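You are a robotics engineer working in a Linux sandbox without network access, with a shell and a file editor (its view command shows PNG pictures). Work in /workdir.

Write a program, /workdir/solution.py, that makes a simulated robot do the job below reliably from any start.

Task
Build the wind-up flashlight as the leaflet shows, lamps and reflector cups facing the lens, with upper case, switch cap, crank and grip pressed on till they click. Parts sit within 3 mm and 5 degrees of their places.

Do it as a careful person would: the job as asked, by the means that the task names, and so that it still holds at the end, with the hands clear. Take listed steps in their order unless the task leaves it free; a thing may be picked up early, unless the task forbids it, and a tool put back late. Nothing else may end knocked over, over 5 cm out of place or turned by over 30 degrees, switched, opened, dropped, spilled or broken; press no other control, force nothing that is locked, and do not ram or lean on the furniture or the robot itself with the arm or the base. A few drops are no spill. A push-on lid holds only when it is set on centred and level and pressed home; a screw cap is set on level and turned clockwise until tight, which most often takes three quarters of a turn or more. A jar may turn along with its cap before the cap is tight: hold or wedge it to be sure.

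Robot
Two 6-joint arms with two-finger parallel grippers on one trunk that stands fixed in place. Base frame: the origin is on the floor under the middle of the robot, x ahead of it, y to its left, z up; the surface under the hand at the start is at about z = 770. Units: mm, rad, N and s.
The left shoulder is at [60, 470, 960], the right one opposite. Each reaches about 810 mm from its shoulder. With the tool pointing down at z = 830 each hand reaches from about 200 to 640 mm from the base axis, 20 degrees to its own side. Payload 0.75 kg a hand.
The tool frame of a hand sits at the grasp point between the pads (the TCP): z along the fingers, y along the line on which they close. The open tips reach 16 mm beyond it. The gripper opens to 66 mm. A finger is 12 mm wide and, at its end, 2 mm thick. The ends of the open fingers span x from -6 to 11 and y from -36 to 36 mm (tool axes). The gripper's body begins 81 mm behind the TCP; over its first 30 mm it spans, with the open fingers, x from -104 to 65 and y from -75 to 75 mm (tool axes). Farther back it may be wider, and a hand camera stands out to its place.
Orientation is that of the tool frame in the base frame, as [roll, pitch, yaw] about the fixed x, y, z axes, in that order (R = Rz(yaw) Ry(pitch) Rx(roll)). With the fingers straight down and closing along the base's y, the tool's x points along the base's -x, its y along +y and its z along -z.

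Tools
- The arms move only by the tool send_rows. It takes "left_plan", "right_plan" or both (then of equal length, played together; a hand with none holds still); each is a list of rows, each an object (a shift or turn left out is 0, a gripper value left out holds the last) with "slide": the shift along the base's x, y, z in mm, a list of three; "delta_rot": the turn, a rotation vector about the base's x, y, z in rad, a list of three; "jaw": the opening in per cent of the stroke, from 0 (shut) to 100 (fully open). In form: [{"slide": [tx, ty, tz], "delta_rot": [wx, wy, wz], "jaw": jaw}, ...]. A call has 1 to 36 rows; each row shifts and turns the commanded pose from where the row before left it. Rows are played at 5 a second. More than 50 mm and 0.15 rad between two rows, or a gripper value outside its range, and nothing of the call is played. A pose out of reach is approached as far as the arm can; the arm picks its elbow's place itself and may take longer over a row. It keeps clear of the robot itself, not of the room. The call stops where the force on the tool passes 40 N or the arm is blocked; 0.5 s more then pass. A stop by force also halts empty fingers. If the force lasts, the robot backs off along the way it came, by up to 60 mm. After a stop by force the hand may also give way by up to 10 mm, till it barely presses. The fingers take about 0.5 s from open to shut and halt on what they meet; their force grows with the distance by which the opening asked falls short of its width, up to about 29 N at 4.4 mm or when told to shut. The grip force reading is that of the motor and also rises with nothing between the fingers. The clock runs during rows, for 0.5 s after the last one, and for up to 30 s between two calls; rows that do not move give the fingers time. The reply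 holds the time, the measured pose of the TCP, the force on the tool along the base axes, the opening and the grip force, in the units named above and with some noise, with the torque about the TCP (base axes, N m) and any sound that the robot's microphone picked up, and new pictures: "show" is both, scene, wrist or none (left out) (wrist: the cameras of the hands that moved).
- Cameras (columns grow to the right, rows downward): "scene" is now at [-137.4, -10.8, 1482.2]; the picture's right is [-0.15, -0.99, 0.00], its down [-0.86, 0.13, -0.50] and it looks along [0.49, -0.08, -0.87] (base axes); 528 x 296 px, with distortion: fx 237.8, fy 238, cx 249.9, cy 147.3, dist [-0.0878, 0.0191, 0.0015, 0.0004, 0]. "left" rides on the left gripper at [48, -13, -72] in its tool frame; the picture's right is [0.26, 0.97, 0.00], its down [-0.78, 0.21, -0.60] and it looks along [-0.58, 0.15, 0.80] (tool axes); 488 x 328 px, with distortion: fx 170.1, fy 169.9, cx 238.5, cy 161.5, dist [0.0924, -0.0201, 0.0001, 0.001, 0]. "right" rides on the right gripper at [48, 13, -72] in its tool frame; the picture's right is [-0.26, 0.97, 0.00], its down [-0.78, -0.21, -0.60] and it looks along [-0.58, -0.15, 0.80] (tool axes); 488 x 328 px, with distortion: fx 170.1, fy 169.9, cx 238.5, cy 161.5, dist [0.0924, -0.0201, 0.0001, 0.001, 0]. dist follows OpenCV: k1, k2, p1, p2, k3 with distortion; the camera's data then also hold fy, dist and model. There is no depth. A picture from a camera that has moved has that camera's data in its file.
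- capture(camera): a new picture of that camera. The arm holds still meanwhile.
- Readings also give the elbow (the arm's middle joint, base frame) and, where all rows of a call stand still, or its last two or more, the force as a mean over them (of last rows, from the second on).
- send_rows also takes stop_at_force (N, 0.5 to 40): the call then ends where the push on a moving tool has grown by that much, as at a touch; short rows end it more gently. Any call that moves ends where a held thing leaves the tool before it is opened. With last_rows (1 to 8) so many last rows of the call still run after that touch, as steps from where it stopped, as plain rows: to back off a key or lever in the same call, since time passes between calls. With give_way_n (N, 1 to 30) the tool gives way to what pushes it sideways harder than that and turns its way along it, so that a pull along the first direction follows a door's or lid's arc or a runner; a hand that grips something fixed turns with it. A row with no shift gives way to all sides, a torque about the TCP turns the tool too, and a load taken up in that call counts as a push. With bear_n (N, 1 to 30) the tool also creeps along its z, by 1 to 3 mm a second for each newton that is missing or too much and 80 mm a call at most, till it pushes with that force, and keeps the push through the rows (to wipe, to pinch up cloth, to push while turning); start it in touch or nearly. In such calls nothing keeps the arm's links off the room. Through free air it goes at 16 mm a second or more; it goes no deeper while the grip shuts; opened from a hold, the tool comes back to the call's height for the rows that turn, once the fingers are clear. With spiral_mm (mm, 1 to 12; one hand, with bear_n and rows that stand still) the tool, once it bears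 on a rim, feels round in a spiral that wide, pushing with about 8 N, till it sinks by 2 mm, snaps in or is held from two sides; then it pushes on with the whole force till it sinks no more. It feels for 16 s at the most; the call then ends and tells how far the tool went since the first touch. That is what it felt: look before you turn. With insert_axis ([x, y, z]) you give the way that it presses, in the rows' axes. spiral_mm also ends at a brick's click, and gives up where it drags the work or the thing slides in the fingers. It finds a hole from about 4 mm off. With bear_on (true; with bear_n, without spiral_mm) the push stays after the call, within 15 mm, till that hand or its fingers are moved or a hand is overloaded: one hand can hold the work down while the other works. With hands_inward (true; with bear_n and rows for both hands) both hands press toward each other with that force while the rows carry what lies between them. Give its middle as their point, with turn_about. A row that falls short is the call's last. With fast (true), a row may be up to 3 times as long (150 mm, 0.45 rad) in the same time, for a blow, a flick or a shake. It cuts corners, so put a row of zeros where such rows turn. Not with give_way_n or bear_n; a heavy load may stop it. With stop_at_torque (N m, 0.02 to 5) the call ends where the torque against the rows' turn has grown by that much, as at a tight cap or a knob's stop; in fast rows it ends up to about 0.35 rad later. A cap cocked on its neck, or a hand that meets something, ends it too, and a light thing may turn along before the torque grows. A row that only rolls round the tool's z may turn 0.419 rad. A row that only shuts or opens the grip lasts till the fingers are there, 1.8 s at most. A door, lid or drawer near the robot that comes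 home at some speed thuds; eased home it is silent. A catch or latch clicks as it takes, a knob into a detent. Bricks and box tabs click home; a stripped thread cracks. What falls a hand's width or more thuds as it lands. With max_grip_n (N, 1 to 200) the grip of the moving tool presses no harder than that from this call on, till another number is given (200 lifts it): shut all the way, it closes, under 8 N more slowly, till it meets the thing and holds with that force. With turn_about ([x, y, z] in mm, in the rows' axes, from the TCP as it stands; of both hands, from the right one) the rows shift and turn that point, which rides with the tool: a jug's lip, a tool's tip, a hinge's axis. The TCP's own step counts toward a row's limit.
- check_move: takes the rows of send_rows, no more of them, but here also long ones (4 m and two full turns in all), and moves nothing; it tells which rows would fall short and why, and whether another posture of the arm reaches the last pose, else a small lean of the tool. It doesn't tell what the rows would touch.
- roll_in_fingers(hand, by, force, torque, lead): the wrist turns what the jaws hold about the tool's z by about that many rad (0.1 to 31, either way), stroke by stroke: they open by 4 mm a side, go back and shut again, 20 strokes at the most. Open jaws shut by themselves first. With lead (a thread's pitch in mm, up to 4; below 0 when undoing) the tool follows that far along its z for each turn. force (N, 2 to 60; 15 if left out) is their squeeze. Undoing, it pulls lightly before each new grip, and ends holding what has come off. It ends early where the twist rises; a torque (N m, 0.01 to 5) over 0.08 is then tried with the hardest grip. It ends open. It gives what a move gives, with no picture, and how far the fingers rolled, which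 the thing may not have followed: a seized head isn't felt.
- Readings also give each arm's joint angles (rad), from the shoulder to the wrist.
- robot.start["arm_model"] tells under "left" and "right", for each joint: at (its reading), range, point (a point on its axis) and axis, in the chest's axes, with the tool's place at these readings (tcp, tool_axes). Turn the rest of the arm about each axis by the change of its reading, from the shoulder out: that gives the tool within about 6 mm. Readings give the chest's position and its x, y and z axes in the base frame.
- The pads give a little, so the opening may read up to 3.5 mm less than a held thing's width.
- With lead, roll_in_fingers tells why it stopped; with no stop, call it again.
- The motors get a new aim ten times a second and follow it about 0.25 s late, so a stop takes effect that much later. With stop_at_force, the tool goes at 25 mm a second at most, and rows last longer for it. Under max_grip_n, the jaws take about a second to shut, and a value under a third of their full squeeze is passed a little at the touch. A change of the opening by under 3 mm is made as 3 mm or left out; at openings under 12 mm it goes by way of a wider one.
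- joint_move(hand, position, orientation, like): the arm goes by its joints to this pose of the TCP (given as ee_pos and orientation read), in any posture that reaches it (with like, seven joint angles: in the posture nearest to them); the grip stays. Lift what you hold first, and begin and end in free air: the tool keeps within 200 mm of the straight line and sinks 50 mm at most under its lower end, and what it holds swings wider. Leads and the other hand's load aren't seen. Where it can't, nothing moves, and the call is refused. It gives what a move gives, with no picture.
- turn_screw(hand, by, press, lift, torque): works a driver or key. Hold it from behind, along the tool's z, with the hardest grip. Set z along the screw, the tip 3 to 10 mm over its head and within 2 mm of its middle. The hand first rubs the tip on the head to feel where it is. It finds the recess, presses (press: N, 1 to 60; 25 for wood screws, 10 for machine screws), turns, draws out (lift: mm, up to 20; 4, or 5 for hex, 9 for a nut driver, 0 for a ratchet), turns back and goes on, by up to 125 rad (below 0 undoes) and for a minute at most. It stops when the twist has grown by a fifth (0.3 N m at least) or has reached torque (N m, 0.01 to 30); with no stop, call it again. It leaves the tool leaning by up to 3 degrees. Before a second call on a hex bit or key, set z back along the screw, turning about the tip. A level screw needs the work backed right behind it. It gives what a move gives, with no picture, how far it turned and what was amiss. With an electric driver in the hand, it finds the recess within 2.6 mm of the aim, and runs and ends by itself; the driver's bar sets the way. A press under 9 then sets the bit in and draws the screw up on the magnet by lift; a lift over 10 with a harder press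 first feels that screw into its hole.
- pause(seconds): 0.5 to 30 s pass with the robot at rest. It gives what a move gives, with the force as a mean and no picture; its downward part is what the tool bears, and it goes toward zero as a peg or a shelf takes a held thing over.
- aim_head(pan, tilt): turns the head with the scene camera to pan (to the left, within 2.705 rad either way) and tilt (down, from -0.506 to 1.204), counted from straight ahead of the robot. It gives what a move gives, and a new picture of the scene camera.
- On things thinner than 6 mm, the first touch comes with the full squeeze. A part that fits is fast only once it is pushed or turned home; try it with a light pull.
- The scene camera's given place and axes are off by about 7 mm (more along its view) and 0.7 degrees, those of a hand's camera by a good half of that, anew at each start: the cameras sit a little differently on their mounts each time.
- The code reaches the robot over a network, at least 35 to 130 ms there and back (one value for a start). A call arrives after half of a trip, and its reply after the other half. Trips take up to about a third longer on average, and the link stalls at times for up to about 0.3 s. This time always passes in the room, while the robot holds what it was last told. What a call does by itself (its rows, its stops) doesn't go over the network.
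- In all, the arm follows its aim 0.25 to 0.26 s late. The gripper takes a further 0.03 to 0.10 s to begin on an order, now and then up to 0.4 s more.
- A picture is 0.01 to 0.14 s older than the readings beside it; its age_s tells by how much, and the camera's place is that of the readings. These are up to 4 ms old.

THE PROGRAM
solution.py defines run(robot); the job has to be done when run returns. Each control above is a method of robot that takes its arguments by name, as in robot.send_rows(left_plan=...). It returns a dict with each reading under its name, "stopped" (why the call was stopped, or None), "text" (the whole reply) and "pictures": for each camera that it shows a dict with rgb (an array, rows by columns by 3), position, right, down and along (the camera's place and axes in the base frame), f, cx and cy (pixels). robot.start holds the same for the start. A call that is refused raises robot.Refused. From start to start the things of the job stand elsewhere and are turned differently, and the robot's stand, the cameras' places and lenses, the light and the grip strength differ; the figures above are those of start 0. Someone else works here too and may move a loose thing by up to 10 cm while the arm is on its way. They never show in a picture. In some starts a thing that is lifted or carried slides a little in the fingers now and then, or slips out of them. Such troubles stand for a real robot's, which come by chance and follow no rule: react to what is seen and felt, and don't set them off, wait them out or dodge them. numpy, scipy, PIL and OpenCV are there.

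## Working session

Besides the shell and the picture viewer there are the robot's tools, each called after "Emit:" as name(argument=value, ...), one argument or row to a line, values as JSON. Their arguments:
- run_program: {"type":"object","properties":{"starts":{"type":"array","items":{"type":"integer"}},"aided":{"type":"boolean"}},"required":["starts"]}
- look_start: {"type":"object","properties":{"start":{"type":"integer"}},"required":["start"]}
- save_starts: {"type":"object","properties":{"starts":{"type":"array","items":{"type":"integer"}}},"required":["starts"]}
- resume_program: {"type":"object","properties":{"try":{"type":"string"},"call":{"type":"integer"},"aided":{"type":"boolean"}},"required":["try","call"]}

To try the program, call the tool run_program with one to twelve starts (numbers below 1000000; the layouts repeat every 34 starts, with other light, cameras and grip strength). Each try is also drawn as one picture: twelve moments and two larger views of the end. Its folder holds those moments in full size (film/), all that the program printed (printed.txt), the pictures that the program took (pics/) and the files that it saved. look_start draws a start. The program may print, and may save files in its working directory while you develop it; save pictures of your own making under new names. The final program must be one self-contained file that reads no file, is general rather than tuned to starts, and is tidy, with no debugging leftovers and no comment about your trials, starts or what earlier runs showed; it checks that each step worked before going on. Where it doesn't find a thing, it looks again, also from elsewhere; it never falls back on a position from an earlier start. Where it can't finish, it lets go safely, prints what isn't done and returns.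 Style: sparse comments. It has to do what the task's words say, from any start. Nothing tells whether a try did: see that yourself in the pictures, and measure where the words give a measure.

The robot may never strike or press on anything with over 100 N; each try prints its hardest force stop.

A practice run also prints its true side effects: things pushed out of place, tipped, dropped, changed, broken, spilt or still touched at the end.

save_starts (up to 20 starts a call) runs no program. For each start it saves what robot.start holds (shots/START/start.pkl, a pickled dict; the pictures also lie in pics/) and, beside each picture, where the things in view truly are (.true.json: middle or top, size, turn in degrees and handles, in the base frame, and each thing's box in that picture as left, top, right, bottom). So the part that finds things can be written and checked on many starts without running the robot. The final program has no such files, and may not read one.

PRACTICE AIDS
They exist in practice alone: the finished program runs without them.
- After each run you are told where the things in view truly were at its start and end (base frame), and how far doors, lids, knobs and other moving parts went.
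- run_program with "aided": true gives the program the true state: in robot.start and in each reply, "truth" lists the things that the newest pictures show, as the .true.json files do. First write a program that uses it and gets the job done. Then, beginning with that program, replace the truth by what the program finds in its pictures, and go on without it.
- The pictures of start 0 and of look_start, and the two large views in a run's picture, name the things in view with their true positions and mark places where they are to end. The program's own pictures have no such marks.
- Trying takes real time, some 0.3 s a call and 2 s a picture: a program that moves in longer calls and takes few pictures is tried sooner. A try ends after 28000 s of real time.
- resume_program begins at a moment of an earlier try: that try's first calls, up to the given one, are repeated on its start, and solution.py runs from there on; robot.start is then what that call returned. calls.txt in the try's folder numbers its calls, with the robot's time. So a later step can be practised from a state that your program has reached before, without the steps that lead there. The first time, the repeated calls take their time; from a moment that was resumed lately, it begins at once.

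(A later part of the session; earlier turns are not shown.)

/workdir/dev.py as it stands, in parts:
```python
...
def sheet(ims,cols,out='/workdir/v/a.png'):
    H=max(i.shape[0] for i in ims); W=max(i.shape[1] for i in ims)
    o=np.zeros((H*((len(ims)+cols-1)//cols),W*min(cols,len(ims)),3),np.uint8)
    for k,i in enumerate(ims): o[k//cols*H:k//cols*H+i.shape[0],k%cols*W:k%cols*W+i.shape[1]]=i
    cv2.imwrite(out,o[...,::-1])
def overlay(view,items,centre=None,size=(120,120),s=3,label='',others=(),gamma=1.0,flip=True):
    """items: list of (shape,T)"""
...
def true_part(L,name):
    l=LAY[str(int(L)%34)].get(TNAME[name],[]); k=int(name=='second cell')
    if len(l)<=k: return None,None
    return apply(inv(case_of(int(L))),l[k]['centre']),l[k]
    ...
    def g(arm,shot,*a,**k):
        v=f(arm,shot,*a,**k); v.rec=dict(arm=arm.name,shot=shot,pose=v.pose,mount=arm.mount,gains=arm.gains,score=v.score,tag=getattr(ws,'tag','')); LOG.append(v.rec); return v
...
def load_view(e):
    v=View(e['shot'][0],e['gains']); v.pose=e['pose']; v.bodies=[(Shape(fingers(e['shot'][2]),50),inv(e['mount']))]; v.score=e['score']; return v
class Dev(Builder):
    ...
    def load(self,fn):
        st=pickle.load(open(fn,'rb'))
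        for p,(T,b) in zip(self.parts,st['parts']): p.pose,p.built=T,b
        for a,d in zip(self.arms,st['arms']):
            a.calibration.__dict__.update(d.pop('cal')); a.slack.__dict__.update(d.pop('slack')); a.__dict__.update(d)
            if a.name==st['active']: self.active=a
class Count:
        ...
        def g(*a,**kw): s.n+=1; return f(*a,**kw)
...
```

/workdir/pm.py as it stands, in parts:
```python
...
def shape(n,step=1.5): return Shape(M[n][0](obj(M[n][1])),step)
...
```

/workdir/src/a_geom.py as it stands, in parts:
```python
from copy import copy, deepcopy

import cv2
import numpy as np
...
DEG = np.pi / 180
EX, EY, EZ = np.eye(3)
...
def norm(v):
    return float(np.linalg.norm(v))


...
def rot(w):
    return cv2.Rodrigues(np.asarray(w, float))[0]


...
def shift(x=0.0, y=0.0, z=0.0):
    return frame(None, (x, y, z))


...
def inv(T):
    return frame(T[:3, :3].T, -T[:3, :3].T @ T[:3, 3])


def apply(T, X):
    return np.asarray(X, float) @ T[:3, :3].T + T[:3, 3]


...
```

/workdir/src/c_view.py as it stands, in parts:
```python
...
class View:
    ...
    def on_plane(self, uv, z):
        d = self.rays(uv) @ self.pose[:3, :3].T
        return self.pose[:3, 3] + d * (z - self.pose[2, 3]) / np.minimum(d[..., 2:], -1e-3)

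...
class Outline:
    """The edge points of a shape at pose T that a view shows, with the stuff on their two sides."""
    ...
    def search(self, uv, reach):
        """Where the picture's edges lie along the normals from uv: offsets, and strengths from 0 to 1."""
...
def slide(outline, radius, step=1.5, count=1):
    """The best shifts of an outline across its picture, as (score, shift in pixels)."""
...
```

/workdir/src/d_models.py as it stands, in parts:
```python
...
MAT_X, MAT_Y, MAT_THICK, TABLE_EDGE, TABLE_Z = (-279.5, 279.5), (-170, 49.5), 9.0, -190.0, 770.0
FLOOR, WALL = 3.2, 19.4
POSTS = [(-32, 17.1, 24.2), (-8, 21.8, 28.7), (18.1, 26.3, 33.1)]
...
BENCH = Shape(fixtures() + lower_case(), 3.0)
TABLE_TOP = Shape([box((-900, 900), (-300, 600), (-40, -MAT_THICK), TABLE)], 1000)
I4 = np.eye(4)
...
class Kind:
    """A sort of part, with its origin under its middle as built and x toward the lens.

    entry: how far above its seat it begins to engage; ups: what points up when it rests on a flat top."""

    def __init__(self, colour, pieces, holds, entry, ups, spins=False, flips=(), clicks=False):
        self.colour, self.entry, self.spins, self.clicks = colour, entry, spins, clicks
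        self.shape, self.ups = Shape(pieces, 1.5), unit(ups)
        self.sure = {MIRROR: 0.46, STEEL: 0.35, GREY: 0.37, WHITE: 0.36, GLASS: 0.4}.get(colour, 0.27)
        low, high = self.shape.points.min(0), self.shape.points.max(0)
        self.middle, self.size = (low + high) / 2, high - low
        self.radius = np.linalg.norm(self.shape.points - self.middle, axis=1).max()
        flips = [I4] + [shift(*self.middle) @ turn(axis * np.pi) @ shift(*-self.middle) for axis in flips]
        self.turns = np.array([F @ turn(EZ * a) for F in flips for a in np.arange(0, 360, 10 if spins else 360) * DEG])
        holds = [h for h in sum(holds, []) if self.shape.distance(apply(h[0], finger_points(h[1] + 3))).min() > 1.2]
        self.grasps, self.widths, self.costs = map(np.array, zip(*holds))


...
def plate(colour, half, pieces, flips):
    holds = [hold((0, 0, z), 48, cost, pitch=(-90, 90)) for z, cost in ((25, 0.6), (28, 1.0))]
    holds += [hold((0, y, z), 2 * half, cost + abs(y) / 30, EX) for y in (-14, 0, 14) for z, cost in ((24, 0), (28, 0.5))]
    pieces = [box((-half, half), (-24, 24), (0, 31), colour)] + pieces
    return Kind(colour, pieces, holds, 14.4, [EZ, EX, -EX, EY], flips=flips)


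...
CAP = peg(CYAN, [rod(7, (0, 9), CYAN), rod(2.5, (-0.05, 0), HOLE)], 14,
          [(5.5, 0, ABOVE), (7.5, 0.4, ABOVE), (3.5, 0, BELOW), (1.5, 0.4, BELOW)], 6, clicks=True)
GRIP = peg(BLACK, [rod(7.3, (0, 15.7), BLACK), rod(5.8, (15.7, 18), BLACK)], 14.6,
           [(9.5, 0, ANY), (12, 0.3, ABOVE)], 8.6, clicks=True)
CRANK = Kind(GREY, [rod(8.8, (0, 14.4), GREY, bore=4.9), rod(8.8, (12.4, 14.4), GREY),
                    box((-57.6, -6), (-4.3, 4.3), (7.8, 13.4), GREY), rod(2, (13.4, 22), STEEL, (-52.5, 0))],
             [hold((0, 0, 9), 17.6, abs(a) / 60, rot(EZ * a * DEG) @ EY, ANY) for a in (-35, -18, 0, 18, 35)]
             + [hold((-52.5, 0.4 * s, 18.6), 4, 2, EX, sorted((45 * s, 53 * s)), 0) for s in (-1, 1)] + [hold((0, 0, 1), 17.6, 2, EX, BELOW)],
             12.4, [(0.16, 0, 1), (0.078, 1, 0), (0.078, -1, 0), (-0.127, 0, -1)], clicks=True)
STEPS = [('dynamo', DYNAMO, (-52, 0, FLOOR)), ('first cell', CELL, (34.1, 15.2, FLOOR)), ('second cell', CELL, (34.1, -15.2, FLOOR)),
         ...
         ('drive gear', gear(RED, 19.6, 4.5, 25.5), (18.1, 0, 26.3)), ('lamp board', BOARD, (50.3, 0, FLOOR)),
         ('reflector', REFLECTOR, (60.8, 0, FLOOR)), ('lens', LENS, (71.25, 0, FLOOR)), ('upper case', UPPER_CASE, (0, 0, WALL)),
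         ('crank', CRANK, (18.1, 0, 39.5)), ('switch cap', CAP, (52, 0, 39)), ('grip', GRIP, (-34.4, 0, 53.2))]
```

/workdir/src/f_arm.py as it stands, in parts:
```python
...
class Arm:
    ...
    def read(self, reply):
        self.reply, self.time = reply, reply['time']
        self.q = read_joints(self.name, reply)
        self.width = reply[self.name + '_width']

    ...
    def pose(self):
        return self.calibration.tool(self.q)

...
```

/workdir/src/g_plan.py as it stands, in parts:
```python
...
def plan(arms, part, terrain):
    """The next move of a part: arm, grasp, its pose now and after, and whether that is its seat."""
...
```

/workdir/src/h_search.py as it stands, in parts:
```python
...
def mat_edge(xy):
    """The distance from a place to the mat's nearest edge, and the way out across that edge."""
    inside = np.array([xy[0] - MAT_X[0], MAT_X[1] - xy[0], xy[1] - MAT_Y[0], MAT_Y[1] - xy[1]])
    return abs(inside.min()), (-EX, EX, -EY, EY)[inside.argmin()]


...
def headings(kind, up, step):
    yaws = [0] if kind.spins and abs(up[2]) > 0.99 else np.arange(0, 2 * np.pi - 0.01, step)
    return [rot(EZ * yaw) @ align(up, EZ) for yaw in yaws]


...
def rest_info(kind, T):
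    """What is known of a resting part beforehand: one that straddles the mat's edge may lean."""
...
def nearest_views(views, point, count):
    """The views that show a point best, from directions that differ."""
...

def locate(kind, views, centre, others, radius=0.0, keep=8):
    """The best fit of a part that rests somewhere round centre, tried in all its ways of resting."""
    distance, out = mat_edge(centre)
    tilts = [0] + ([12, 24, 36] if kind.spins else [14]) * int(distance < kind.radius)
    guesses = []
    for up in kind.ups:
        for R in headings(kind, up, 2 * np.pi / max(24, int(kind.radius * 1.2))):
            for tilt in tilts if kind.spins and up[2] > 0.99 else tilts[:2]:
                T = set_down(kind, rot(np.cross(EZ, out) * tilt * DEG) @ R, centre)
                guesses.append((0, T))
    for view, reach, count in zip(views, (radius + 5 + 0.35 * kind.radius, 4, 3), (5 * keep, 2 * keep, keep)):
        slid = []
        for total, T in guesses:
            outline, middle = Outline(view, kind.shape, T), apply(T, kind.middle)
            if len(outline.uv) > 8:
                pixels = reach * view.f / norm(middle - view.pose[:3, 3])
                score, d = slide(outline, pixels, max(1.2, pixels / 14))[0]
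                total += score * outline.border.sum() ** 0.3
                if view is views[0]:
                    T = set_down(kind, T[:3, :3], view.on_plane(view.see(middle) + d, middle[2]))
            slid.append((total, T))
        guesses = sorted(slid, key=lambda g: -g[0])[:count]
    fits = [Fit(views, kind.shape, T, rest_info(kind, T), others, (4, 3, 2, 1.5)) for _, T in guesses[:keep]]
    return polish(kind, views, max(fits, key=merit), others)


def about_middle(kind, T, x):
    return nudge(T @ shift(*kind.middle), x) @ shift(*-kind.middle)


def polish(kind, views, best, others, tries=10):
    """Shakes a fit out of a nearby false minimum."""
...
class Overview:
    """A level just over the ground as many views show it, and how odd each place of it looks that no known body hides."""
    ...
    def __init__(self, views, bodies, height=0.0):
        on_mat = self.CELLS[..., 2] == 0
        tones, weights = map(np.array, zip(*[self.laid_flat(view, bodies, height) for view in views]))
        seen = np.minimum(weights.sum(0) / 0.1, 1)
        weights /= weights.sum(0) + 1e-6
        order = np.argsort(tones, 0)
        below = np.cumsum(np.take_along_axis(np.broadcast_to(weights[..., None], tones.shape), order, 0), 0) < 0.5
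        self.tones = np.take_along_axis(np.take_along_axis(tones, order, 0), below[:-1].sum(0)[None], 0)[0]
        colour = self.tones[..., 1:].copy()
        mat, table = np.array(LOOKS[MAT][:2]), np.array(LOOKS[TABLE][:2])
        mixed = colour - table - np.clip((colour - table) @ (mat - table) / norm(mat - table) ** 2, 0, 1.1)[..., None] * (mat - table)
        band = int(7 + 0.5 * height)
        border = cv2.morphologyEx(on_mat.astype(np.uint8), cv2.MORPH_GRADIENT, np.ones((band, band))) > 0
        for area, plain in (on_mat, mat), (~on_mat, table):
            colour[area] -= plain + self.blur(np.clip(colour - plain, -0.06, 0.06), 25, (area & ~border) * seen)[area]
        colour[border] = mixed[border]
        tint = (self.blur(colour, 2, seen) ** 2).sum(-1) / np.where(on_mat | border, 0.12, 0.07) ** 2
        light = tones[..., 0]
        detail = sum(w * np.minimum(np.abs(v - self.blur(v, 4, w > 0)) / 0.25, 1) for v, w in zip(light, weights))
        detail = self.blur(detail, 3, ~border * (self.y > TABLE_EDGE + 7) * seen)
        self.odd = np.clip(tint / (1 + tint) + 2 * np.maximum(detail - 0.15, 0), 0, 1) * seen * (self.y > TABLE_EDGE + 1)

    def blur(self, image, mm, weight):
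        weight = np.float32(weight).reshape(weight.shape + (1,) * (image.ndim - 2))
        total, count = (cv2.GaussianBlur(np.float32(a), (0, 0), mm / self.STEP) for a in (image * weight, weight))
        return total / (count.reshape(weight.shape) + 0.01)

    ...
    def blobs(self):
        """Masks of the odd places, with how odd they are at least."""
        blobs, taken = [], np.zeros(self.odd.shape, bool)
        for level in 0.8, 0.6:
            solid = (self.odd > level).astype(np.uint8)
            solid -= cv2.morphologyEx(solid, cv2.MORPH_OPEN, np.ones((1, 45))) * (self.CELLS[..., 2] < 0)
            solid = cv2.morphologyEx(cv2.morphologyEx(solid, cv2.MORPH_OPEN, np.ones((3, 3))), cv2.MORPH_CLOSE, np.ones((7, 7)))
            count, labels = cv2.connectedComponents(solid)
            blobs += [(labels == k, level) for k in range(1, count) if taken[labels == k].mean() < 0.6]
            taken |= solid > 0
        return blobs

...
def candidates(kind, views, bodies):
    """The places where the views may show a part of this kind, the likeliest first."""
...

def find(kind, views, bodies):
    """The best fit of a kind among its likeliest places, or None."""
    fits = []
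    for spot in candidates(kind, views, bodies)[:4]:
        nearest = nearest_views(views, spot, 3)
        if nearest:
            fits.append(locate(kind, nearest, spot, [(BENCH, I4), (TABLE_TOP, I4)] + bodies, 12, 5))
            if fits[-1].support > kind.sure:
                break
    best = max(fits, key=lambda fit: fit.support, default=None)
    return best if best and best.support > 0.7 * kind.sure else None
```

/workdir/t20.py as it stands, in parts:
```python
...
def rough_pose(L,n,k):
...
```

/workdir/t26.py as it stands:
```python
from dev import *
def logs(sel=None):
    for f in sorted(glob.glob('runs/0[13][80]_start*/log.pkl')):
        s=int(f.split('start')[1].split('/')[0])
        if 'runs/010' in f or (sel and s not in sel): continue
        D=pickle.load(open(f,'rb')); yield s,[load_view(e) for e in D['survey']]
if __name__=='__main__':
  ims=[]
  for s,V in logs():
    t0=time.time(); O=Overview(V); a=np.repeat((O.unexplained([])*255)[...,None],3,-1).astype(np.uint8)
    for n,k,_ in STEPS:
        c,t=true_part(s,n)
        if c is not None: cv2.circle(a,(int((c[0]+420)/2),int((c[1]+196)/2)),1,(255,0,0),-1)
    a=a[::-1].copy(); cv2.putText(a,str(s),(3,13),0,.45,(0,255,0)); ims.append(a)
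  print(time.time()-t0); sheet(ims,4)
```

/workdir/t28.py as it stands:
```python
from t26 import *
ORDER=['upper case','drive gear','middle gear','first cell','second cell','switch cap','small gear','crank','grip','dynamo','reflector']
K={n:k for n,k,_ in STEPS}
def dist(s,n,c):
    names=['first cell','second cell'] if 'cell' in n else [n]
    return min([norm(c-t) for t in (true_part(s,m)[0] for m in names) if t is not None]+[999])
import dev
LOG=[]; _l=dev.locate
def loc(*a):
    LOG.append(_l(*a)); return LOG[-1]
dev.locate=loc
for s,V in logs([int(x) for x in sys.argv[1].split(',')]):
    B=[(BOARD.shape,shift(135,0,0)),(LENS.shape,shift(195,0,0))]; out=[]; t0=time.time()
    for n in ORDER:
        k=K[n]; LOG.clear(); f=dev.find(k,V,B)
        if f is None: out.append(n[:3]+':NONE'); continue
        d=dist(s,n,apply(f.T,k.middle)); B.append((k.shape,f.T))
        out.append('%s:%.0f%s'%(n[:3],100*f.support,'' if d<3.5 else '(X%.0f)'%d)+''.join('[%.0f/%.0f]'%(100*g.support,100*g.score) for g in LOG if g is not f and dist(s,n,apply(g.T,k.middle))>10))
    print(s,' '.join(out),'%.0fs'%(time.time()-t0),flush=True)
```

View /workdir/v/a.png

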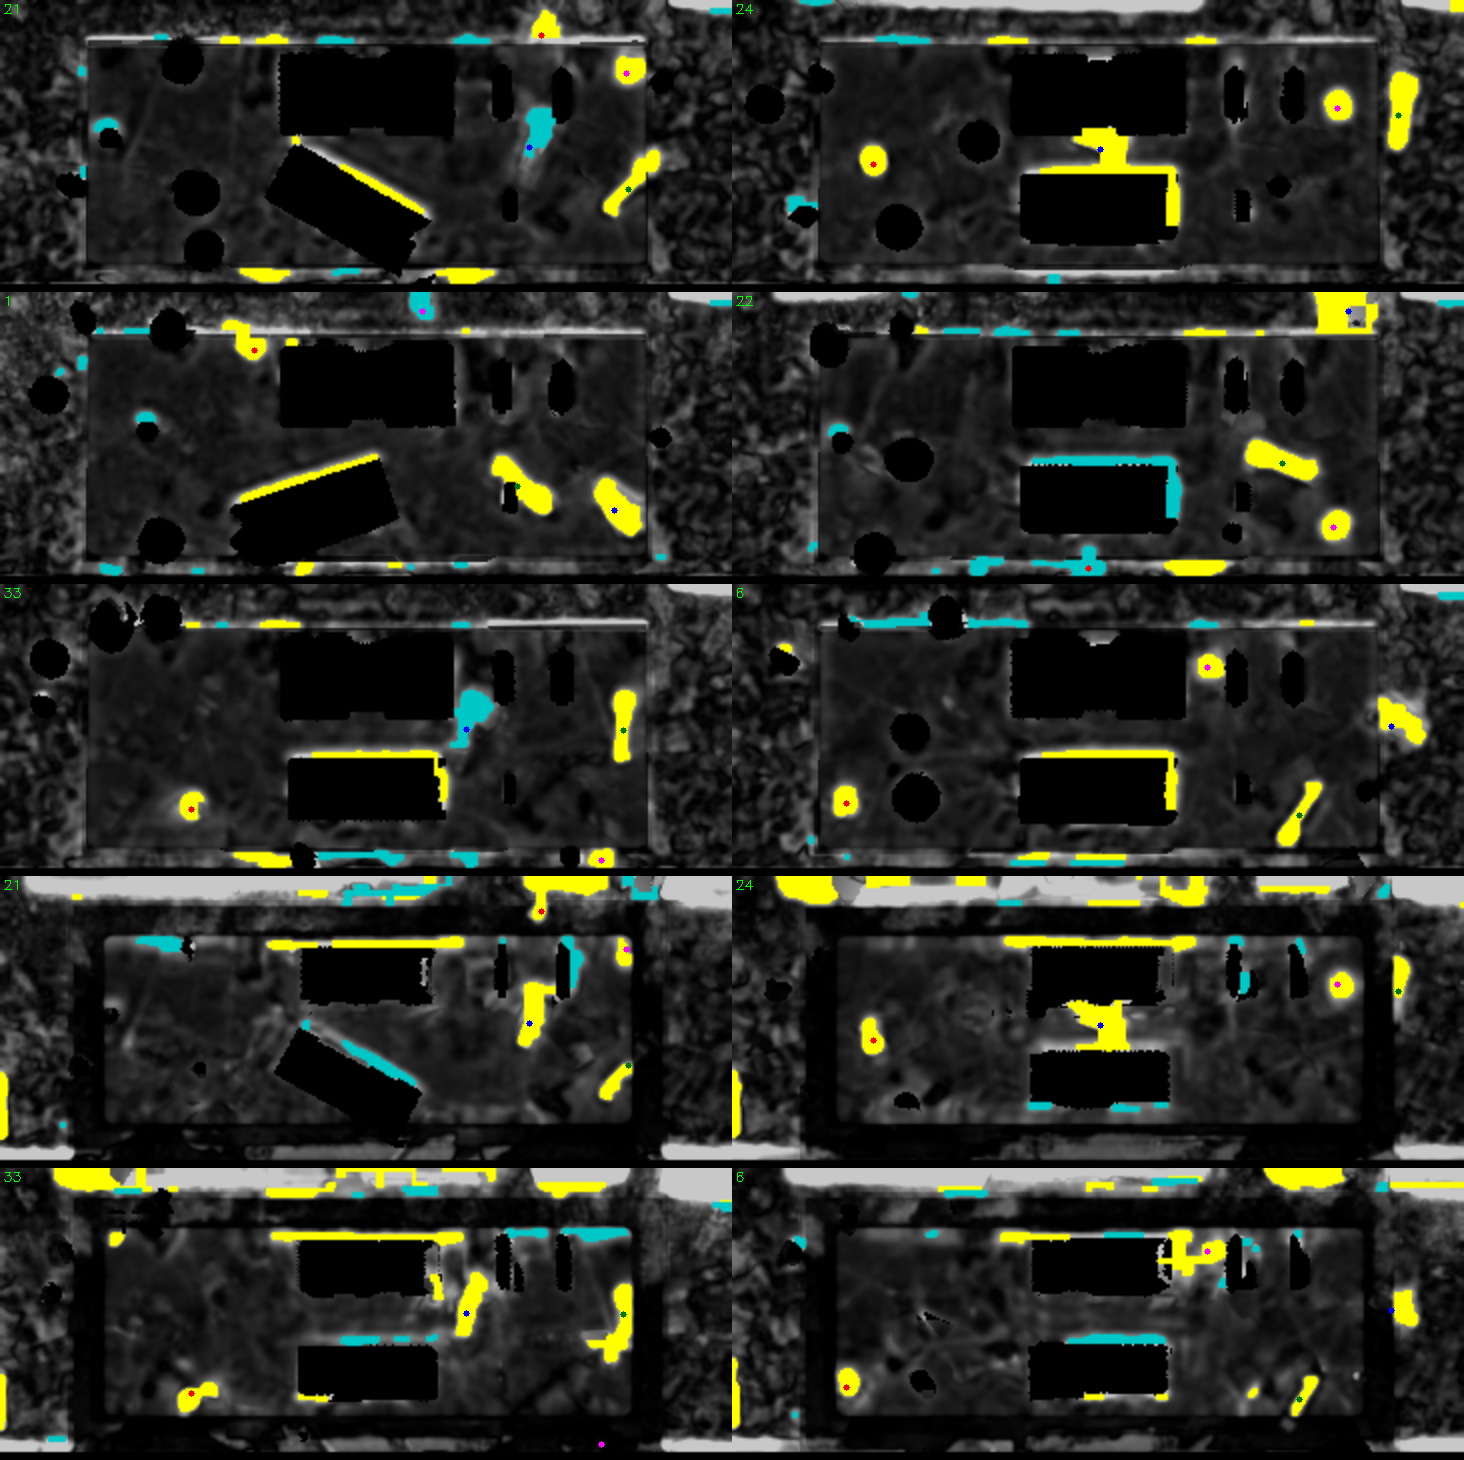

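```bash
cd /workdir; export OMP_NUM_THREADS=1; python - <<'E'
s=open('src/h_search.py').read()
s=s.replace("count.reshape(weight.shape) + 0.01)","count.reshape(weight.shape) + 1e-5)")
s=s.replace("""            solid = cv2.morphologyEx(cv2.morphologyEx(solid, cv2.MORPH_OPEN, np.ones((3, 3))), cv2.MORPH_CLOSE, np.ones((7, 7)))
""","""            thick = cv2.morphologyEx(solid, cv2.MORPH_OPEN, cv2.getStructuringElement(cv2.MORPH_ELLIPSE, (5, 5)))
            solid = cv2.morphologyEx(thick, cv2.MORPH_CLOSE, np.ones((7, 7)))
""")
s=s.replace("for level in 0.8, 0.6:","for level in 0.8, 0.55:").replace("band = int(7 + 0.5 * height)","band = 9 + 2 * int(height / 4)")
s=s.replace("+ bodies, 12, 5))","+ bodies, 12))")
open('src/h_search.py','w').write(s)
E
cat > t32.py <<'E'
from dev import *
K={n:k for n,k,_ in STEPS}; N=['dynamo','first cell','small gear','middle gear','drive gear','reflector','crank','switch cap','grip','upper case']
for s in [9,24,21,14,32]:
    D=pickle.load(open(f'runs/018_start{s}/log.pkl','rb')); out=[]
    for n in N+['lamp board','lens']:
        if n not in D['close'] or not D['close'][n]: continue
        c,t=true_part(s,n); V=[load_view(e) for e in D['close'][n]]
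        r=['%s:%.0f'%(n[:3],100*locate(K[n],V,c,[(BENCH,I4),(TABLE_TOP,I4)],5).support)]
        if n in ('dynamo','small gear','middle gear','reflector','crank','grip','lens'):
            r+=['%s%.0f'%(m[0],100*locate(K[m],V,c,[(BENCH,I4),(TABLE_TOP,I4)],5,4).support) for m in ('dynamo','small gear','middle gear','reflector','crank','grip') if m!=n]
        out.append(','.join(r))
    print(s,' '.join(out),flush=True)
E
(python t28.py 14,21,24,32,9,1,10,11,12,13,22,28,29,3,33,6,8 > /tmp/a.txt &  python t32.py > /tmp/b.txt; wait); cat /tmp/a.txt /tmp/b.txt
```

```text
14 upp:61 dri:35 mid:28 fir:31 sec:27 swi:68 sma:44 cra:42 gri:36 dyn:29[23/30][10/15][12/14] ref:54[21/29][23/25][37/46] 32s
21 upp:59 dri:46 mid:40 fir:33 sec:34 swi:30 sma:48 cra:44 gri:26[11/13][9/10][11/13] dyn:NONE ref:45[12/13][24/26][17/19] 37s
24 upp:44 dri:47 mid:41 fir:34 sec:33 swi:63 sma:53 cra:49 gri:35 dyn:31[26/35][13/14][12/21] ref:33(X75)[25/34][19/25][13/15] 32s
32 upp:51 dri:41 mid:NONE fir:31 sec:30 swi:25[7/8][4/5][8/9] sma:51[18/25] cra:43[9/12][7/8] gri:35 dyn:40 ref:NONE 43s
9 upp:43 dri:25[4/5][4/4][4/4] mid:27 fir:32 sec:19[4/4][3/3][4/5] swi:30 sma:51[11/13] cra:48 gri:NONE dyn:26[13/14][13/15][14/19] ref:57 29s
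1 upp:57 dri:43 mid:32 fir:33 sec:31 swi:34 sma:57 cra:54 gri:26[7/9][9/10][12/20] dyn:39 ref:50[31/38] 25s
10 upp:53 dri:39 mid:41 fir:24[4/4][7/7] sec:24[4/4][7/7][8/8] swi:32 sma:54[15/18] cra:47[6/9] gri:40 dyn:33[20/24][9/14][13/15] ref:47 27s
11 upp:41 dri:31 mid:29 fir:41 sec:27 swi:68 sma:43 cra:44 gri:36 dyn:36 ref:48[25/28] 22s
12 upp:54 dri:40 mid:34 fir:33 sec:23[3/4][9/11][5/6] swi:34 sma:56 cra:58 gri:26[9/11][11/16][5/8] dyn:50 ref:49[16/29] 24s
13 upp:52 dri:31 mid:31 fir:32 sec:32 swi:39 sma:60 cra:50 gri:34[9/10] dyn:34(X89)[12/16][13/15] ref:50[15/16] 24s
22 upp:44 dri:30 mid:40 fir:32 sec:27[9/11][4/6][9/11] swi:56 sma:43 cra:40 gri:26[16/19][14/19][15/16] dyn:37[21/30] ref:57[24/25] 24s
28 upp:46 dri:42 mid:24[5/5][8/9][7/10] fir:31 sec:32 swi:61 sma:56[16/17] cra:46 gri:29 dyn:38 ref:47 23s
29 upp:58 dri:37 mid:34 fir:31 sec:33 swi:53 sma:54 cra:32[7/11][18/23][24/29] gri:26[11/14][5/12][18/28] dyn:45[12/25] ref:33[16/26][16/23] 38s
3 upp:47 dri:28 mid:35 fir:36 sec:22[4/5][10/12][6/6] swi:34 sma:50 cra:42 gri:43 dyn:42 ref:51[15/22] 25s
33 upp:50 dri:31 mid:33 fir:32 sec:29 swi:29(X6) sma:54 cra:43 gri:31[7/10][14/18] dyn:44[11/15] ref:NONE 30s
6 upp:50 dri:44 mid:33 fir:36 sec:28 swi:55 sma:52 cra:29[8/8][8/14][11/13] gri:34 dyn:37 ref:36[16/22][21/24][22/36] 35s
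8 upp:50 dri:46 mid:33 fir:31 sec:29 swi:57 sma:46 cra:37 gri:37 dyn:32[19/29][17/19][14/18] ref:46[18/23][27/39] 28s
9 dyn:34,s8,m5,r9,c6,g6 fir:26 sma:42,d10,m6,r9,c5,g6 mid:25,d5,s3,r10,c7,g3 dri:24 ref:47,d10,s7,m3,c6,g6 cra:43,d14,s13,m6,r18,g9 swi:27 gri:29,d19,s11,m5,r24,c11 upp:44 lam:27 len:61,d15,s8,m5,r17,c6,g8
24 dyn:38,s8,m4,r10,c5,g6 fir:28 sma:44,d12,m7,r15,c8,g8 mid:29,d5,s4,r6,c3,g2 dri:27 ref:52,d11,s6,m5,c7,g7 cra:35,d16,s10,m7,r23,g13 swi:60 gri:23,d14,s3,m3,r17,c6 upp:46 lam:32 len:61,d13,s7,m4,r19,c6,g7
21 dyn:24,s10,m6,r16,c8,g7 fir:27 sma:43,d13,m8,r17,c9,g7 mid:33,d8,s7,r17,c7,g4 dri:36 ref:53,d7,s5,m3,c6,g5 cra:36,d14,s7,m3,r15,g7 swi:30 gri:26,d13,s4,m4,r13,c5 upp:44 lam:30 len:57,d13,s7,m4,r18,c6,g6
14 dyn:27,s10,m7,r22,c8,g7 fir:19 sma:37,d12,m4,r17,c8,g7 mid:27,d7,s4,r11,c5,g3 dri:31 ref:58,d10,s9,m5,c8,g7 cra:41,d15,s9,m4,r20,g11 swi:56 gri:31,d16,s7,m5,r17,c8 upp:47 lam:33 len:64,d13,s8,m4,r22,c6,g6
32 dyn:35,s7,m6,r14,c9,g6 fir:32 sma:43,d12,m6,r16,c7,g7 mid:26,d12,s9,r16,c12,g4 dri:32 ref:42,d14,s9,m7,c8,g8 cra:10,d16,s7,m5,r22,g8 swi:26 gri:26,d16,s7,m4,r21,c10 upp:37 lam:25 len:61,d12,s8,m4,r23,c7,g7
```

```bash
cd /workdir; export OMP_NUM_THREADS=1; cat > t31.py <<'E'
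from t26 import *
from t20 import rough_pose
K={n:k for n,k,_ in STEPS}; ims=[]
jobs=[(21,'dynamo'),(24,'reflector'),(32,'reflector'),(33,'reflector'),(32,'middle gear'),(9,'grip'),(13,'dynamo'),(33,'switch cap')]
LG=dict(logs([j[0] for j in jobs]))
for s,n in jobs:
    V=LG[s]; B=[(BOARD.shape,shift(135,0,0)),(LENS.shape,shift(195,0,0))]; k=K[n]
    B+=[(K[m].shape,rough_pose(s,m,K[m])) for m in K if m not in (n,'lamp board','lens','reflector') and rough_pose(s,m,K[m]) is not None]
    c=true_part(s,n)[0]; C=candidates(k,V,B); print(s,n,c.round(),[tuple(int(a) for a in x[:2]) for x in C[:7]])
    c0=min(C,key=lambda x:norm(x-c))
    W=nearest_views(V,c0,3); f=locate(k,W,c0,[(BENCH,I4),(TABLE_TOP,I4)]+B,12); print('   near %.2f'%f.support,(apply(f.T,k.middle)-c).round(1),[int(norm(v.pose[:3,3]-c)) for v in W])
    ims+=[overlay(v,[(k.shape,f.T)],v.see(c),(75,75),2.4,str(s)) for v in W]+[np.zeros((180,180,3),np.uint8)]*(3-len(W))
    j,i=int((c[1]+196)/2),int((c[0]+366)/2); a=np.pad(Overview(V,B).odd,30)[j:j+60,i:i+60][::-1]; ims.append(cv2.resize(np.repeat((a*255).astype(np.uint8)[...,None],3,-1),(180,180)))
sheet(ims,8)
E
python t31.py
```

```text
21 dynamo [175.  60.   7.] [(178, 67), (98, -182), (172, -26), (171, -37), (-95, -183), (-141, 57), (17, -94)]
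   near 0.18 [ 2.3 -2.6  5.1] [180, 213, 285]
24 reflector [  2. -54.  15.] [(6, -42), (65, 31), (-293, 77), (73, -111), (89, 77), (-49, 31), (-363, -133)]
   near 0.24 [  1.4 -21.6   0.5] [159, 182, 189]
32 reflector [118.  65.  12.] [(-1, 65), (-293, 77), (121, 74), (203, 82), (-363, -134), (-78, 29), (-320, -181)]
   near 0.36 [-0.3 -0.3  0.5] [189, 255, 248]
33 reflector [100. -50.  15.] [(101, -41), (-74, 67), (205, 70), (-364, -135), (103, -31), (82, 26), (-101, -181)]
   near 0.32 [-0.2  0.1  0.9] [160, 192, 180]
32 middle gear [79. 60.  3.] [(104, 75)]
   near 0.10 [ 9.6  5.3 -0.1] [203, 245, 275]
9 grip [26. 61. -2.] [(27, 62), (241, -53), (205, 56), (74, -97)]
   near 0.19 [-1.5  0.6  0.2] [212, 235, 222]
13 dynamo [-119. -160.   12.] [(-117, -166), (-39, -131), (96, -182), (307, 7), (125, 57), (-9, -91), (59, 90)]
   near 0.31 [-0.5  0.   0.2] [196, 230, 296]
33 switch cap [ 203. -178.   -5.] [(204, -177), (105, -27), (72, -94), (-96, 56), (-96, -183), (-43, -180), (-176, 56)]
   near 0.28 [-0.3  0.7  6.2] [196, 385]
```

View /workdir/v/a.png

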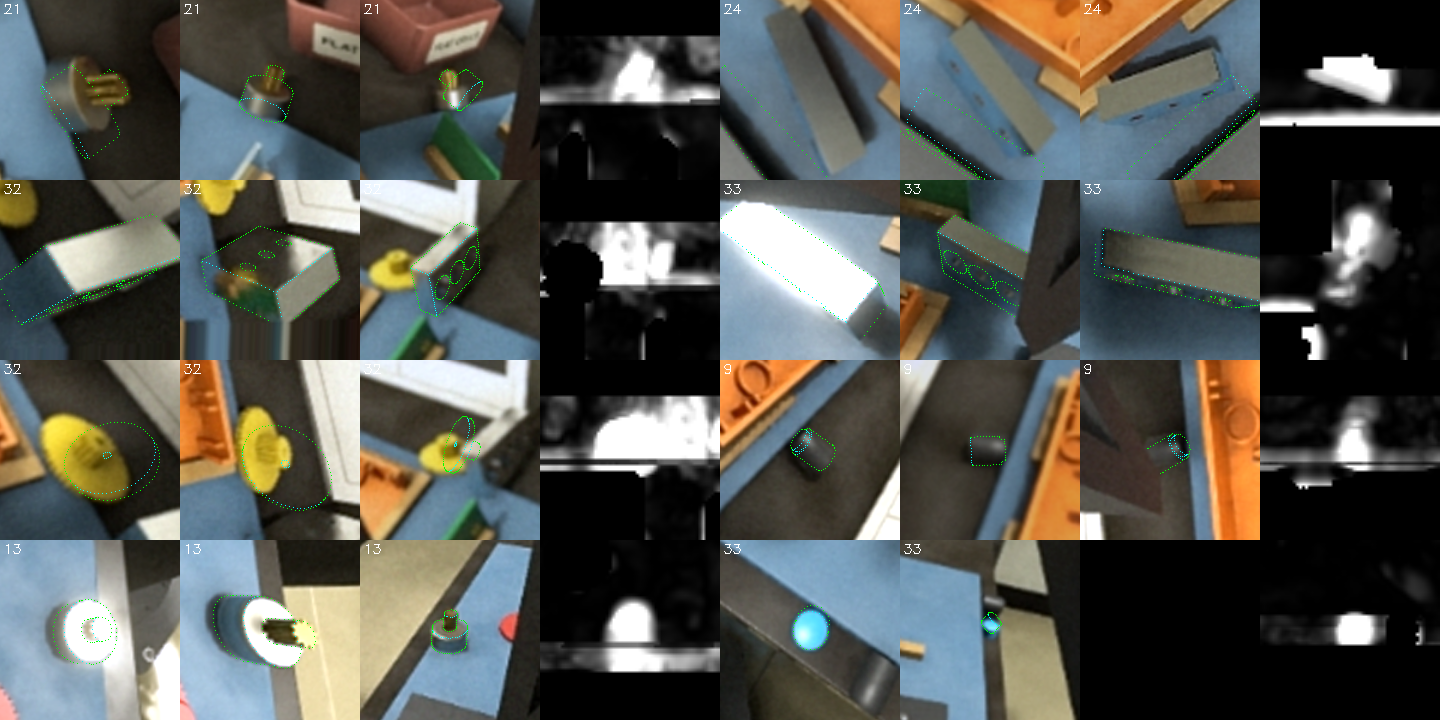

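```bash
cd /workdir; export OMP_NUM_THREADS=1; python - <<'E'
s=open('src/h_search.py').read()
a=s.index("def locate("); b=s.index("def about_middle")
s=s[:a]+'''def intrudes(kind, T, others):
    X = apply(T, kind.shape.points[::len(kind.shape.points) // 40])
    near = [(shape, S) for shape, S in others if shape is BENCH or norm(S[:3, 3] - T[:3, 3]) < 90 + 2 * kind.radius]
    return any(shape.distance(apply(inv(S), X)).min() < -1.4 for shape, S in near if shape is not TABLE_TOP)


def locate(kind, views, centre, others, radius=0.0, keep=8):
    """The best fit of a part that rests somewhere round centre, tried in all its ways of resting."""
    distance, out = mat_edge(centre)
    tilts = [0] + ([12, 24, 36] if kind.spins else [14]) * int(distance < kind.radius + radius)
    guesses = []
    for up in kind.ups:
        for R in headings(kind, up, 2 * np.pi / max(24, int(kind.radius * 1.2))):
            for tilt in tilts if kind.spins and up[2] > 0.99 else tilts[:2]:
                guesses.append((0, set_down(kind, rot(np.cross(EZ, out) * tilt * DEG) @ R, centre)))
                if tilt == 0 and distance < kind.radius + radius:
                    guesses += [(0, shift(z=z - guesses[-1][1][2, 3] + rest_height(kind, R)) @ guesses[-1][1]) for z in (0, -MAT_THICK)]
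    wide = radius + 5 + 0.35 * kind.radius
    for view, reach, count in zip(views, (wide, 4, 3), (6 * keep, 2 * keep, keep)):
        slid = []
        for total, T in guesses:
            outline, middle = Outline(view, kind.shape, T), apply(T, kind.middle)
            if len(outline.uv) < 9:
                slid.append((total, T))
                continue
            pixels = reach * view.f / norm(middle - view.pose[:3, 3])
            for score, d in slide(outline, pixels, max(1.2, pixels / 14), 2 if reach == wide else 1):
                S = set_down(kind, T[:3, :3], view.on_plane(view.see(middle) + d, middle[2])) if reach == wide else T
                slid.append((total + score * outline.border.sum() ** 0.3, S))
        slid.sort(key=lambda g: -g[0])
        guesses = list(islice((g for g in slid if reach != wide or not intrudes(kind, g[1], others)), count)) or slid[:count]
    fits = [Fit(views, kind.shape, T, rest_info(kind, T), others, (4, 3, 2, 1.5)) for _, T in guesses[:keep]]
    return polish(kind, views, max(fits, key=merit), others)


'''+s[b:]
s=s.replace('''                if tilt == 0 and distance < kind.radius + radius:
                    guesses += [(0, shift(z=z - guesses[-1][1][2, 3] + rest_height(kind, R)) @ guesses[-1][1]) for z in (0, -MAT_THICK)]
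''','')
s=s.replace('''                guesses.append((0, set_down(kind, rot(np.cross(EZ, out) * tilt * DEG) @ R, centre)))
''','''                tilted = rot(np.cross(EZ, out) * tilt * DEG) @ R
                places = [centre] if len(tilts) == 1 else [edge + out * kind.radius * k for k in ((0.4,) if tilt else (-1, 1))]
                for T in (set_down(kind, tilted, place) for place in places):
                    guesses.append((0, shift(*(centre - apply(T, kind.middle))[:2]) @ T))
''')
s=s.replace("    distance, out = mat_edge(centre)\n    tilts","    distance, out, edge = mat_edge(centre)\n    tilts")
s=s.replace('''    """The distance from a place to the mat's nearest edge, and the way out across that edge."""''','''    """The distance from a place to the mat's nearest edge, the way out across that edge, and the point on it."""''')
s=s.replace("    return abs(inside.min()), (-EX, EX, -EY, EY)[inside.argmin()]","    out = (-EX, EX, -EY, EY)[inside.argmin()]\n    return abs(inside.min()), out, xy + out * inside.min()")
s=s.replace("np.ones((1, 45))","np.ones((1, 65))")
a=s.index("def find(kind")
s=s[:a]+'''def find(kind, views, bodies):
    """The best fit of a kind among its likeliest places, or None."""
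    best, worth = None, 0.9 * kind.plain
    for rank, spot in enumerate(candidates(kind, views, bodies)[:4]):
        nearest = nearest_views(views, spot, 3)
        if nearest and worth < 1.4 * kind.plain:
            fit = locate(kind, nearest, spot, [(BENCH, I4), (TABLE_TOP, I4)] + bodies, 12)
            if fit.support * 0.9 ** rank > worth:
                best, worth = fit, fit.support * 0.9 ** rank
    return best
'''
open('src/h_search.py','w').write(s)
s=open('src/a_geom.py').read()
s=s.replace("from copy import copy, deepcopy\n","from copy import copy, deepcopy\nfrom itertools import islice\n")
open('src/a_geom.py','w').write(s)
s=open('src/d_models.py').read()
s=s.replace("        self.sure = {MIRROR: 0.46, STEEL: 0.35, GREY: 0.37, WHITE: 0.36, GLASS: 0.4}.get(colour, 0.27)\n","        self.plain = {MIRROR: 0.32, STEEL: 0.21, GREY: 0.24, WHITE: 0.26, GLASS: 0.33, BLACK: 0.18}.get(colour, 0.15)\n")
s=s.replace("    entry: how far above","    plain: the support of a fit that is plainly right; entry: how far above")
open('src/d_models.py','w').write(s)
E
(python t28.py 14,21,24,32,9,1,10,11,12 > /tmp/a.txt &  python t28.py 13,22,28,29,3,33,6,8 > /tmp/b.txt; wait); cat /tmp/a.txt /tmp/b.txt
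```

```text
14 upp:61 dri:35 mid:28 fir:31 sec:27 swi:68 sma:44 cra:42 gri:36 dyn:29[23/30][12/16][12/14] ref:54[20/21][20/25][35/39] 32s
21 upp:59 dri:46 mid:40 fir:33 sec:33 swi:30 sma:48 cra:44 gri:25[13/14][9/15][12/13] dyn:25[12/16][10/16][10/11] ref:45 26s
24 upp:44 dri:47 mid:41 fir:34 sec:33 swi:63 sma:53 cra:49 gri:35 dyn:31 ref:61(X80)[25/34][19/25] 25s
32 upp:51 dri:41 mid:28[3/3] fir:31 sec:30 swi:25 sma:51[19/26] cra:43[22/23][9/12][7/10] gri:35 dyn:40 ref:37[26/30][19/26][19/22] 44s
9 upp:43 dri:25 mid:29 fir:32 sec:19[4/4][3/4][4/5] swi:30 sma:51[11/13] cra:48 gri:21[7/8][10/16][12/20] dyn:26[13/15][19/24][15/19] ref:56 26s
1 upp:57 dri:44 mid:32 fir:33 sec:31 swi:34 sma:57 cra:54 gri:26 dyn:39 ref:49[32/42][29/40][31/40] 32s
10 upp:52 dri:39 mid:41 fir:24 sec:24 swi:32 sma:54[16/18] cra:47[6/9] gri:40 dyn:33[20/28] ref:47 24s
11 upp:41 dri:31 mid:29 fir:41 sec:28 swi:68 sma:43 cra:44 gri:36 dyn:36 ref:48[22/29][15/19] 33s
12 upp:54 dri:40 mid:34 fir:33 sec:23 swi:34 sma:56 cra:57 gri:26[9/11][8/10][13/18] dyn:50 ref:49[16/29][29/31] 29s
13 upp:52 dri:31 mid:30 fir:32 sec:32 swi:39 sma:60 cra:50 gri:34[9/10] dyn:33(X89) ref:40[15/16][28/29][14/22] 29s
22 upp:44 dri:30 mid:40 fir:27 sec:32 swi:56 sma:43 cra:40 gri:26 dyn:37[21/31] ref:57[24/29][17/18] 26s
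28 upp:46 dri:42 mid:24 fir:31 sec:32 swi:61 sma:56[14/17] cra:46 gri:29 dyn:38 ref:47 23s
29 upp:58 dri:37 mid:34 fir:31 sec:33 swi:53 sma:54 cra:32[7/10][18/23][26/30] gri:30 dyn:45[12/25] ref:33[16/27][16/25] 43s
3 upp:47 dri:28 mid:35 fir:36 sec:22 swi:34 sma:50 cra:42 gri:43 dyn:42 ref:51[21/31] 23s
33 upp:50 dri:31 mid:33 fir:32 sec:29 swi:30 sma:54 cra:43 gri:30[5/9][14/18][17/22] dyn:44[11/15] ref:32[18/22][27/30][9/10] 29s
6 upp:50 dri:44 mid:34 fir:36 sec:28 swi:55 sma:52 cra:29[8/10][13/15][8/14] gri:34 dyn:37 ref:33[15/22][11/12][21/24] 41s
8 upp:50 dri:46 mid:32 fir:31 sec:29 swi:57 sma:46 cra:37 gri:38 dyn:32 ref:35[29/32][23/27][17/20] 30s
```

```bash
cd /workdir; export OMP_NUM_THREADS=1; python - <<'E'
s=open('src/h_search.py').read()
s=s.replace("""            if fit.support * 0.9 ** rank > worth:
""","""            if fit.support * 0.9 ** rank > worth and not intrudes(kind, fit.T, bodies):
""")
open('src/h_search.py','w').write(s)
s=open('src/d_models.py').read()
s=s.replace("FLOOR, WALL = 3.2, 19.4","FLOOR, WALL = 3.5, 19.7")
s=s.replace("holds, 14.4, [EZ, EX, -EX, EY], flips=flips)","holds, 16.5, [EZ, EX, -EX, EY], flips=flips)")
s=s.replace("""(0, 0, WALL)),
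         ('crank', CRANK, (18.1, 0, 39.5)), ('switch cap', CAP, (52, 0, 39)), ('grip', GRIP, (-34.4, 0, 53.2))]""","""(0, 0, 20)),
         ('switch cap', CAP, (52, 0, 39.3)), ('crank', CRANK, (18.1, 0, 43.3)), ('grip', GRIP, (-34.4, 0, 57))]""")
s=s.replace("             12.4, [(0.16, 0, 1)","             9, [(0.16, 0, 1)")
open('src/d_models.py','w').write(s)
E
(python t20.py $(seq -s, 0 2 33) > /tmp/a.txt &  python t20.py $(seq -s, 1 2 33) > /tmp/b.txt; wait); cat /tmp/a.txt /tmp/b.txt | sort -n > /tmp/plan.txt; python - <<'E'
import re
for l in open('/tmp/plan.txt'):
    w=l.split(); print(w[0],' '.join(x for x in w[1:-1] if 'FAIL' in x or '>' in x or '^' in x or float(re.search(r'=([\d.]+)',x).group(1))>3.5),w[-1])
E
```

```text
0 refl:R8/8w48=12.0>R45/45w48 lens:R8/8w3=2.5^ swit:R23/67=8.2 cran:R17/17w18=3.6>L9/0w18 grip:R23/67=5.3 5s
1 lens:R8/8w3=2.3^ swit:FAIL grip:R22/23=4.6 3s
2 refl:FAIL lens:R23/23w48=3.6^ swit:R45/45=6.9 cran:L6/6w18=4.7>R22/30w18 grip:R45/45=4.2 3s
3 firs:L10/0=13.3>R45/45 refl:R15/15w48=4.4 lens:R23/23w48=3.4^ swit:R23/67=6.0 cran:FAIL grip:R45/45=4.2 6s
4 swit:R8/8=9.9>R38/53 grip:R23/67=5.3 5s
5 swit:R45/45=5.3 grip:R23/67=5.9 4s
6 firs:L0/0=3.6>R8/8 seco:L0/0=3.6>R8/8 refl:R16/0w12=3.2^ swit:R45/45=5.3 grip:R0/0=8.0>R38/53 6s
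7 firs:L45/45=5.2 refl:R30/60w48=7.6 uppe:L37/38=4.8 swit:R30/60=5.8 grip:L38/53=4.3 2s
8 firs:L45/45=5.3 seco:L38/38=5.2^ refl:R45/45w48=5.9 lens:R30/30w3=5.9^ uppe:L37/38=4.8 swit:R23/67=5.8 cran:R17/17w18=7.5>R36/45w18 grip:R23/67=5.6 4s
9 lens:R30/30w48=4.8^ cran:R45/45w18=18.6>L38/53w4 grip:L8/8=10.0>L38/53 6s
10 firs:L0/0=11.3>L45/45 seco:L8/7=4.7>R23/23 lens:R8/8w3=2.4^ swit:R30/60=5.3 grip:R38/53=4.3 5s
11 firs:L38/38=3.7 seco:L30/30=4.3 swit:R38/53=5.7 grip:R38/53=4.2 3s
12 seco:L22/22=4.6>R15/15 smal:L8/7w12=4.5>R30/30w12 midd:L8/7w12=3.9>R23/23w12 driv:L23/22w9=4.5>R23/23w9 refl:R45/45w48=14.4>R15/15w48 lens:R8/8w3=2.8^ grip:R38/53=4.6 4s
13 refl:R21/23w48=4.8 lens:R23/23w48=3.4^ swit:R30/60=5.7 grip:R23/67=7.0 4s
14 firs:L10/0=13.3>L45/45 seco:L38/38=5.4^ refl:R15/15w48=15.6>R45/45w48 lens:R8/8w3=2.4^ swit:FAIL grip:R25/67=8.7 5s
15 lamp:R38/38w3=4.2 refl:R38/38w48=3.6 lens:R38/38w48=5.2^ swit:R0/0=9.3>R45/45 cran:R17/17w18=4.9>L32/23w18 grip:R38/53=4.4 4s
16 seco:L37/38=4.3 refl:R45/45w48=4.4 swit:FAIL grip:R45/45=6.6 3s
17 refl:R8/8w48=11.5>R45/45w48 lens:R23/23w48=3.4^ swit:FAIL cran:R2/2w18=3.5>L17/8w18 grip:R12/8=13.1>R38/53 5s
18 firs:L37/38=3.8 seco:L30/30=4.3 swit:R38/53=5.2 grip:R30/60=4.6 3s
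19 refl:FAIL lens:R23/23w48=3.4^ swit:R38/53=5.6 cran:R16/16w18=4.8>L17/8w18 grip:R23/67=6.0 4s
20 seco:L0/0=3.6>R8/8 swit:FAIL grip:R23/67=6.5 4s
21 firs:L0/0=3.5>R0/0 seco:L0/0=3.5>R0/0 swit:R45/45=5.6 grip:R0/0=8.0>R38/53 6s
22 firs:L37/38=3.8 seco:L38/38=4.3 refl:R30/60w48=11.1^ swit:R23/67=6.2 grip:R30/60=4.6 4s
23 firs:L10/0=11.9>L45/45 swit:R23/67=5.5 cran:R24/24w18=4.7>R2/8w18 grip:R38/53=4.4 7s
24 swit:R45/45=15.2>L45/45 grip:R30/60=5.5 5s
25 firs:L30/30=5.1>R0/0 seco:L30/30=5.1>R0/0 swit:R38/53=5.4 grip:R8/8=10.6>R38/53 6s
26 swit:R45/45=5.3 grip:R38/53=4.2 4s
27 swit:R0/0=9.4>R45/45 grip:R23/67=6.4 5s
28 firs:L45/45=5.4 seco:L37/38=5.5^ refl:R20/8w48=4.1 lens:R8/8w3=2.4^ swit:R23/67=6.1 grip:R30/60=4.7 3s
29 lamp:FAIL refl:R45/45w12=11.8^ lens:R45/45w3=10.0^ uppe:L22/23=4.0 swit:R0/0=9.4>R45/45 cran:R44/53w18=6.2 grip:R30/60=7.7 4s
30 lens:R8/8w3=2.5^ swit:FAIL cran:R46/46w4=12.2>R13/23w18 grip:L30/60=4.1 4s
31 lens:R8/8w3=2.5^ swit:R38/53=5.5 grip:R45/45=4.3 3s
32 seco:L38/38=5.5^ refl:R15/30w12=4.8^ lens:R8/8w3=2.4^ uppe:R0/0=4.5>R23/23 swit:R0/0=10.6>R38/53 cran:R45/45w18=18.6>R38/53w4 grip:R30/60=4.4 5s
33 lens:R8/8w3=2.5^ swit:R30/60=5.7 grip:R23/67=5.8 3s
```

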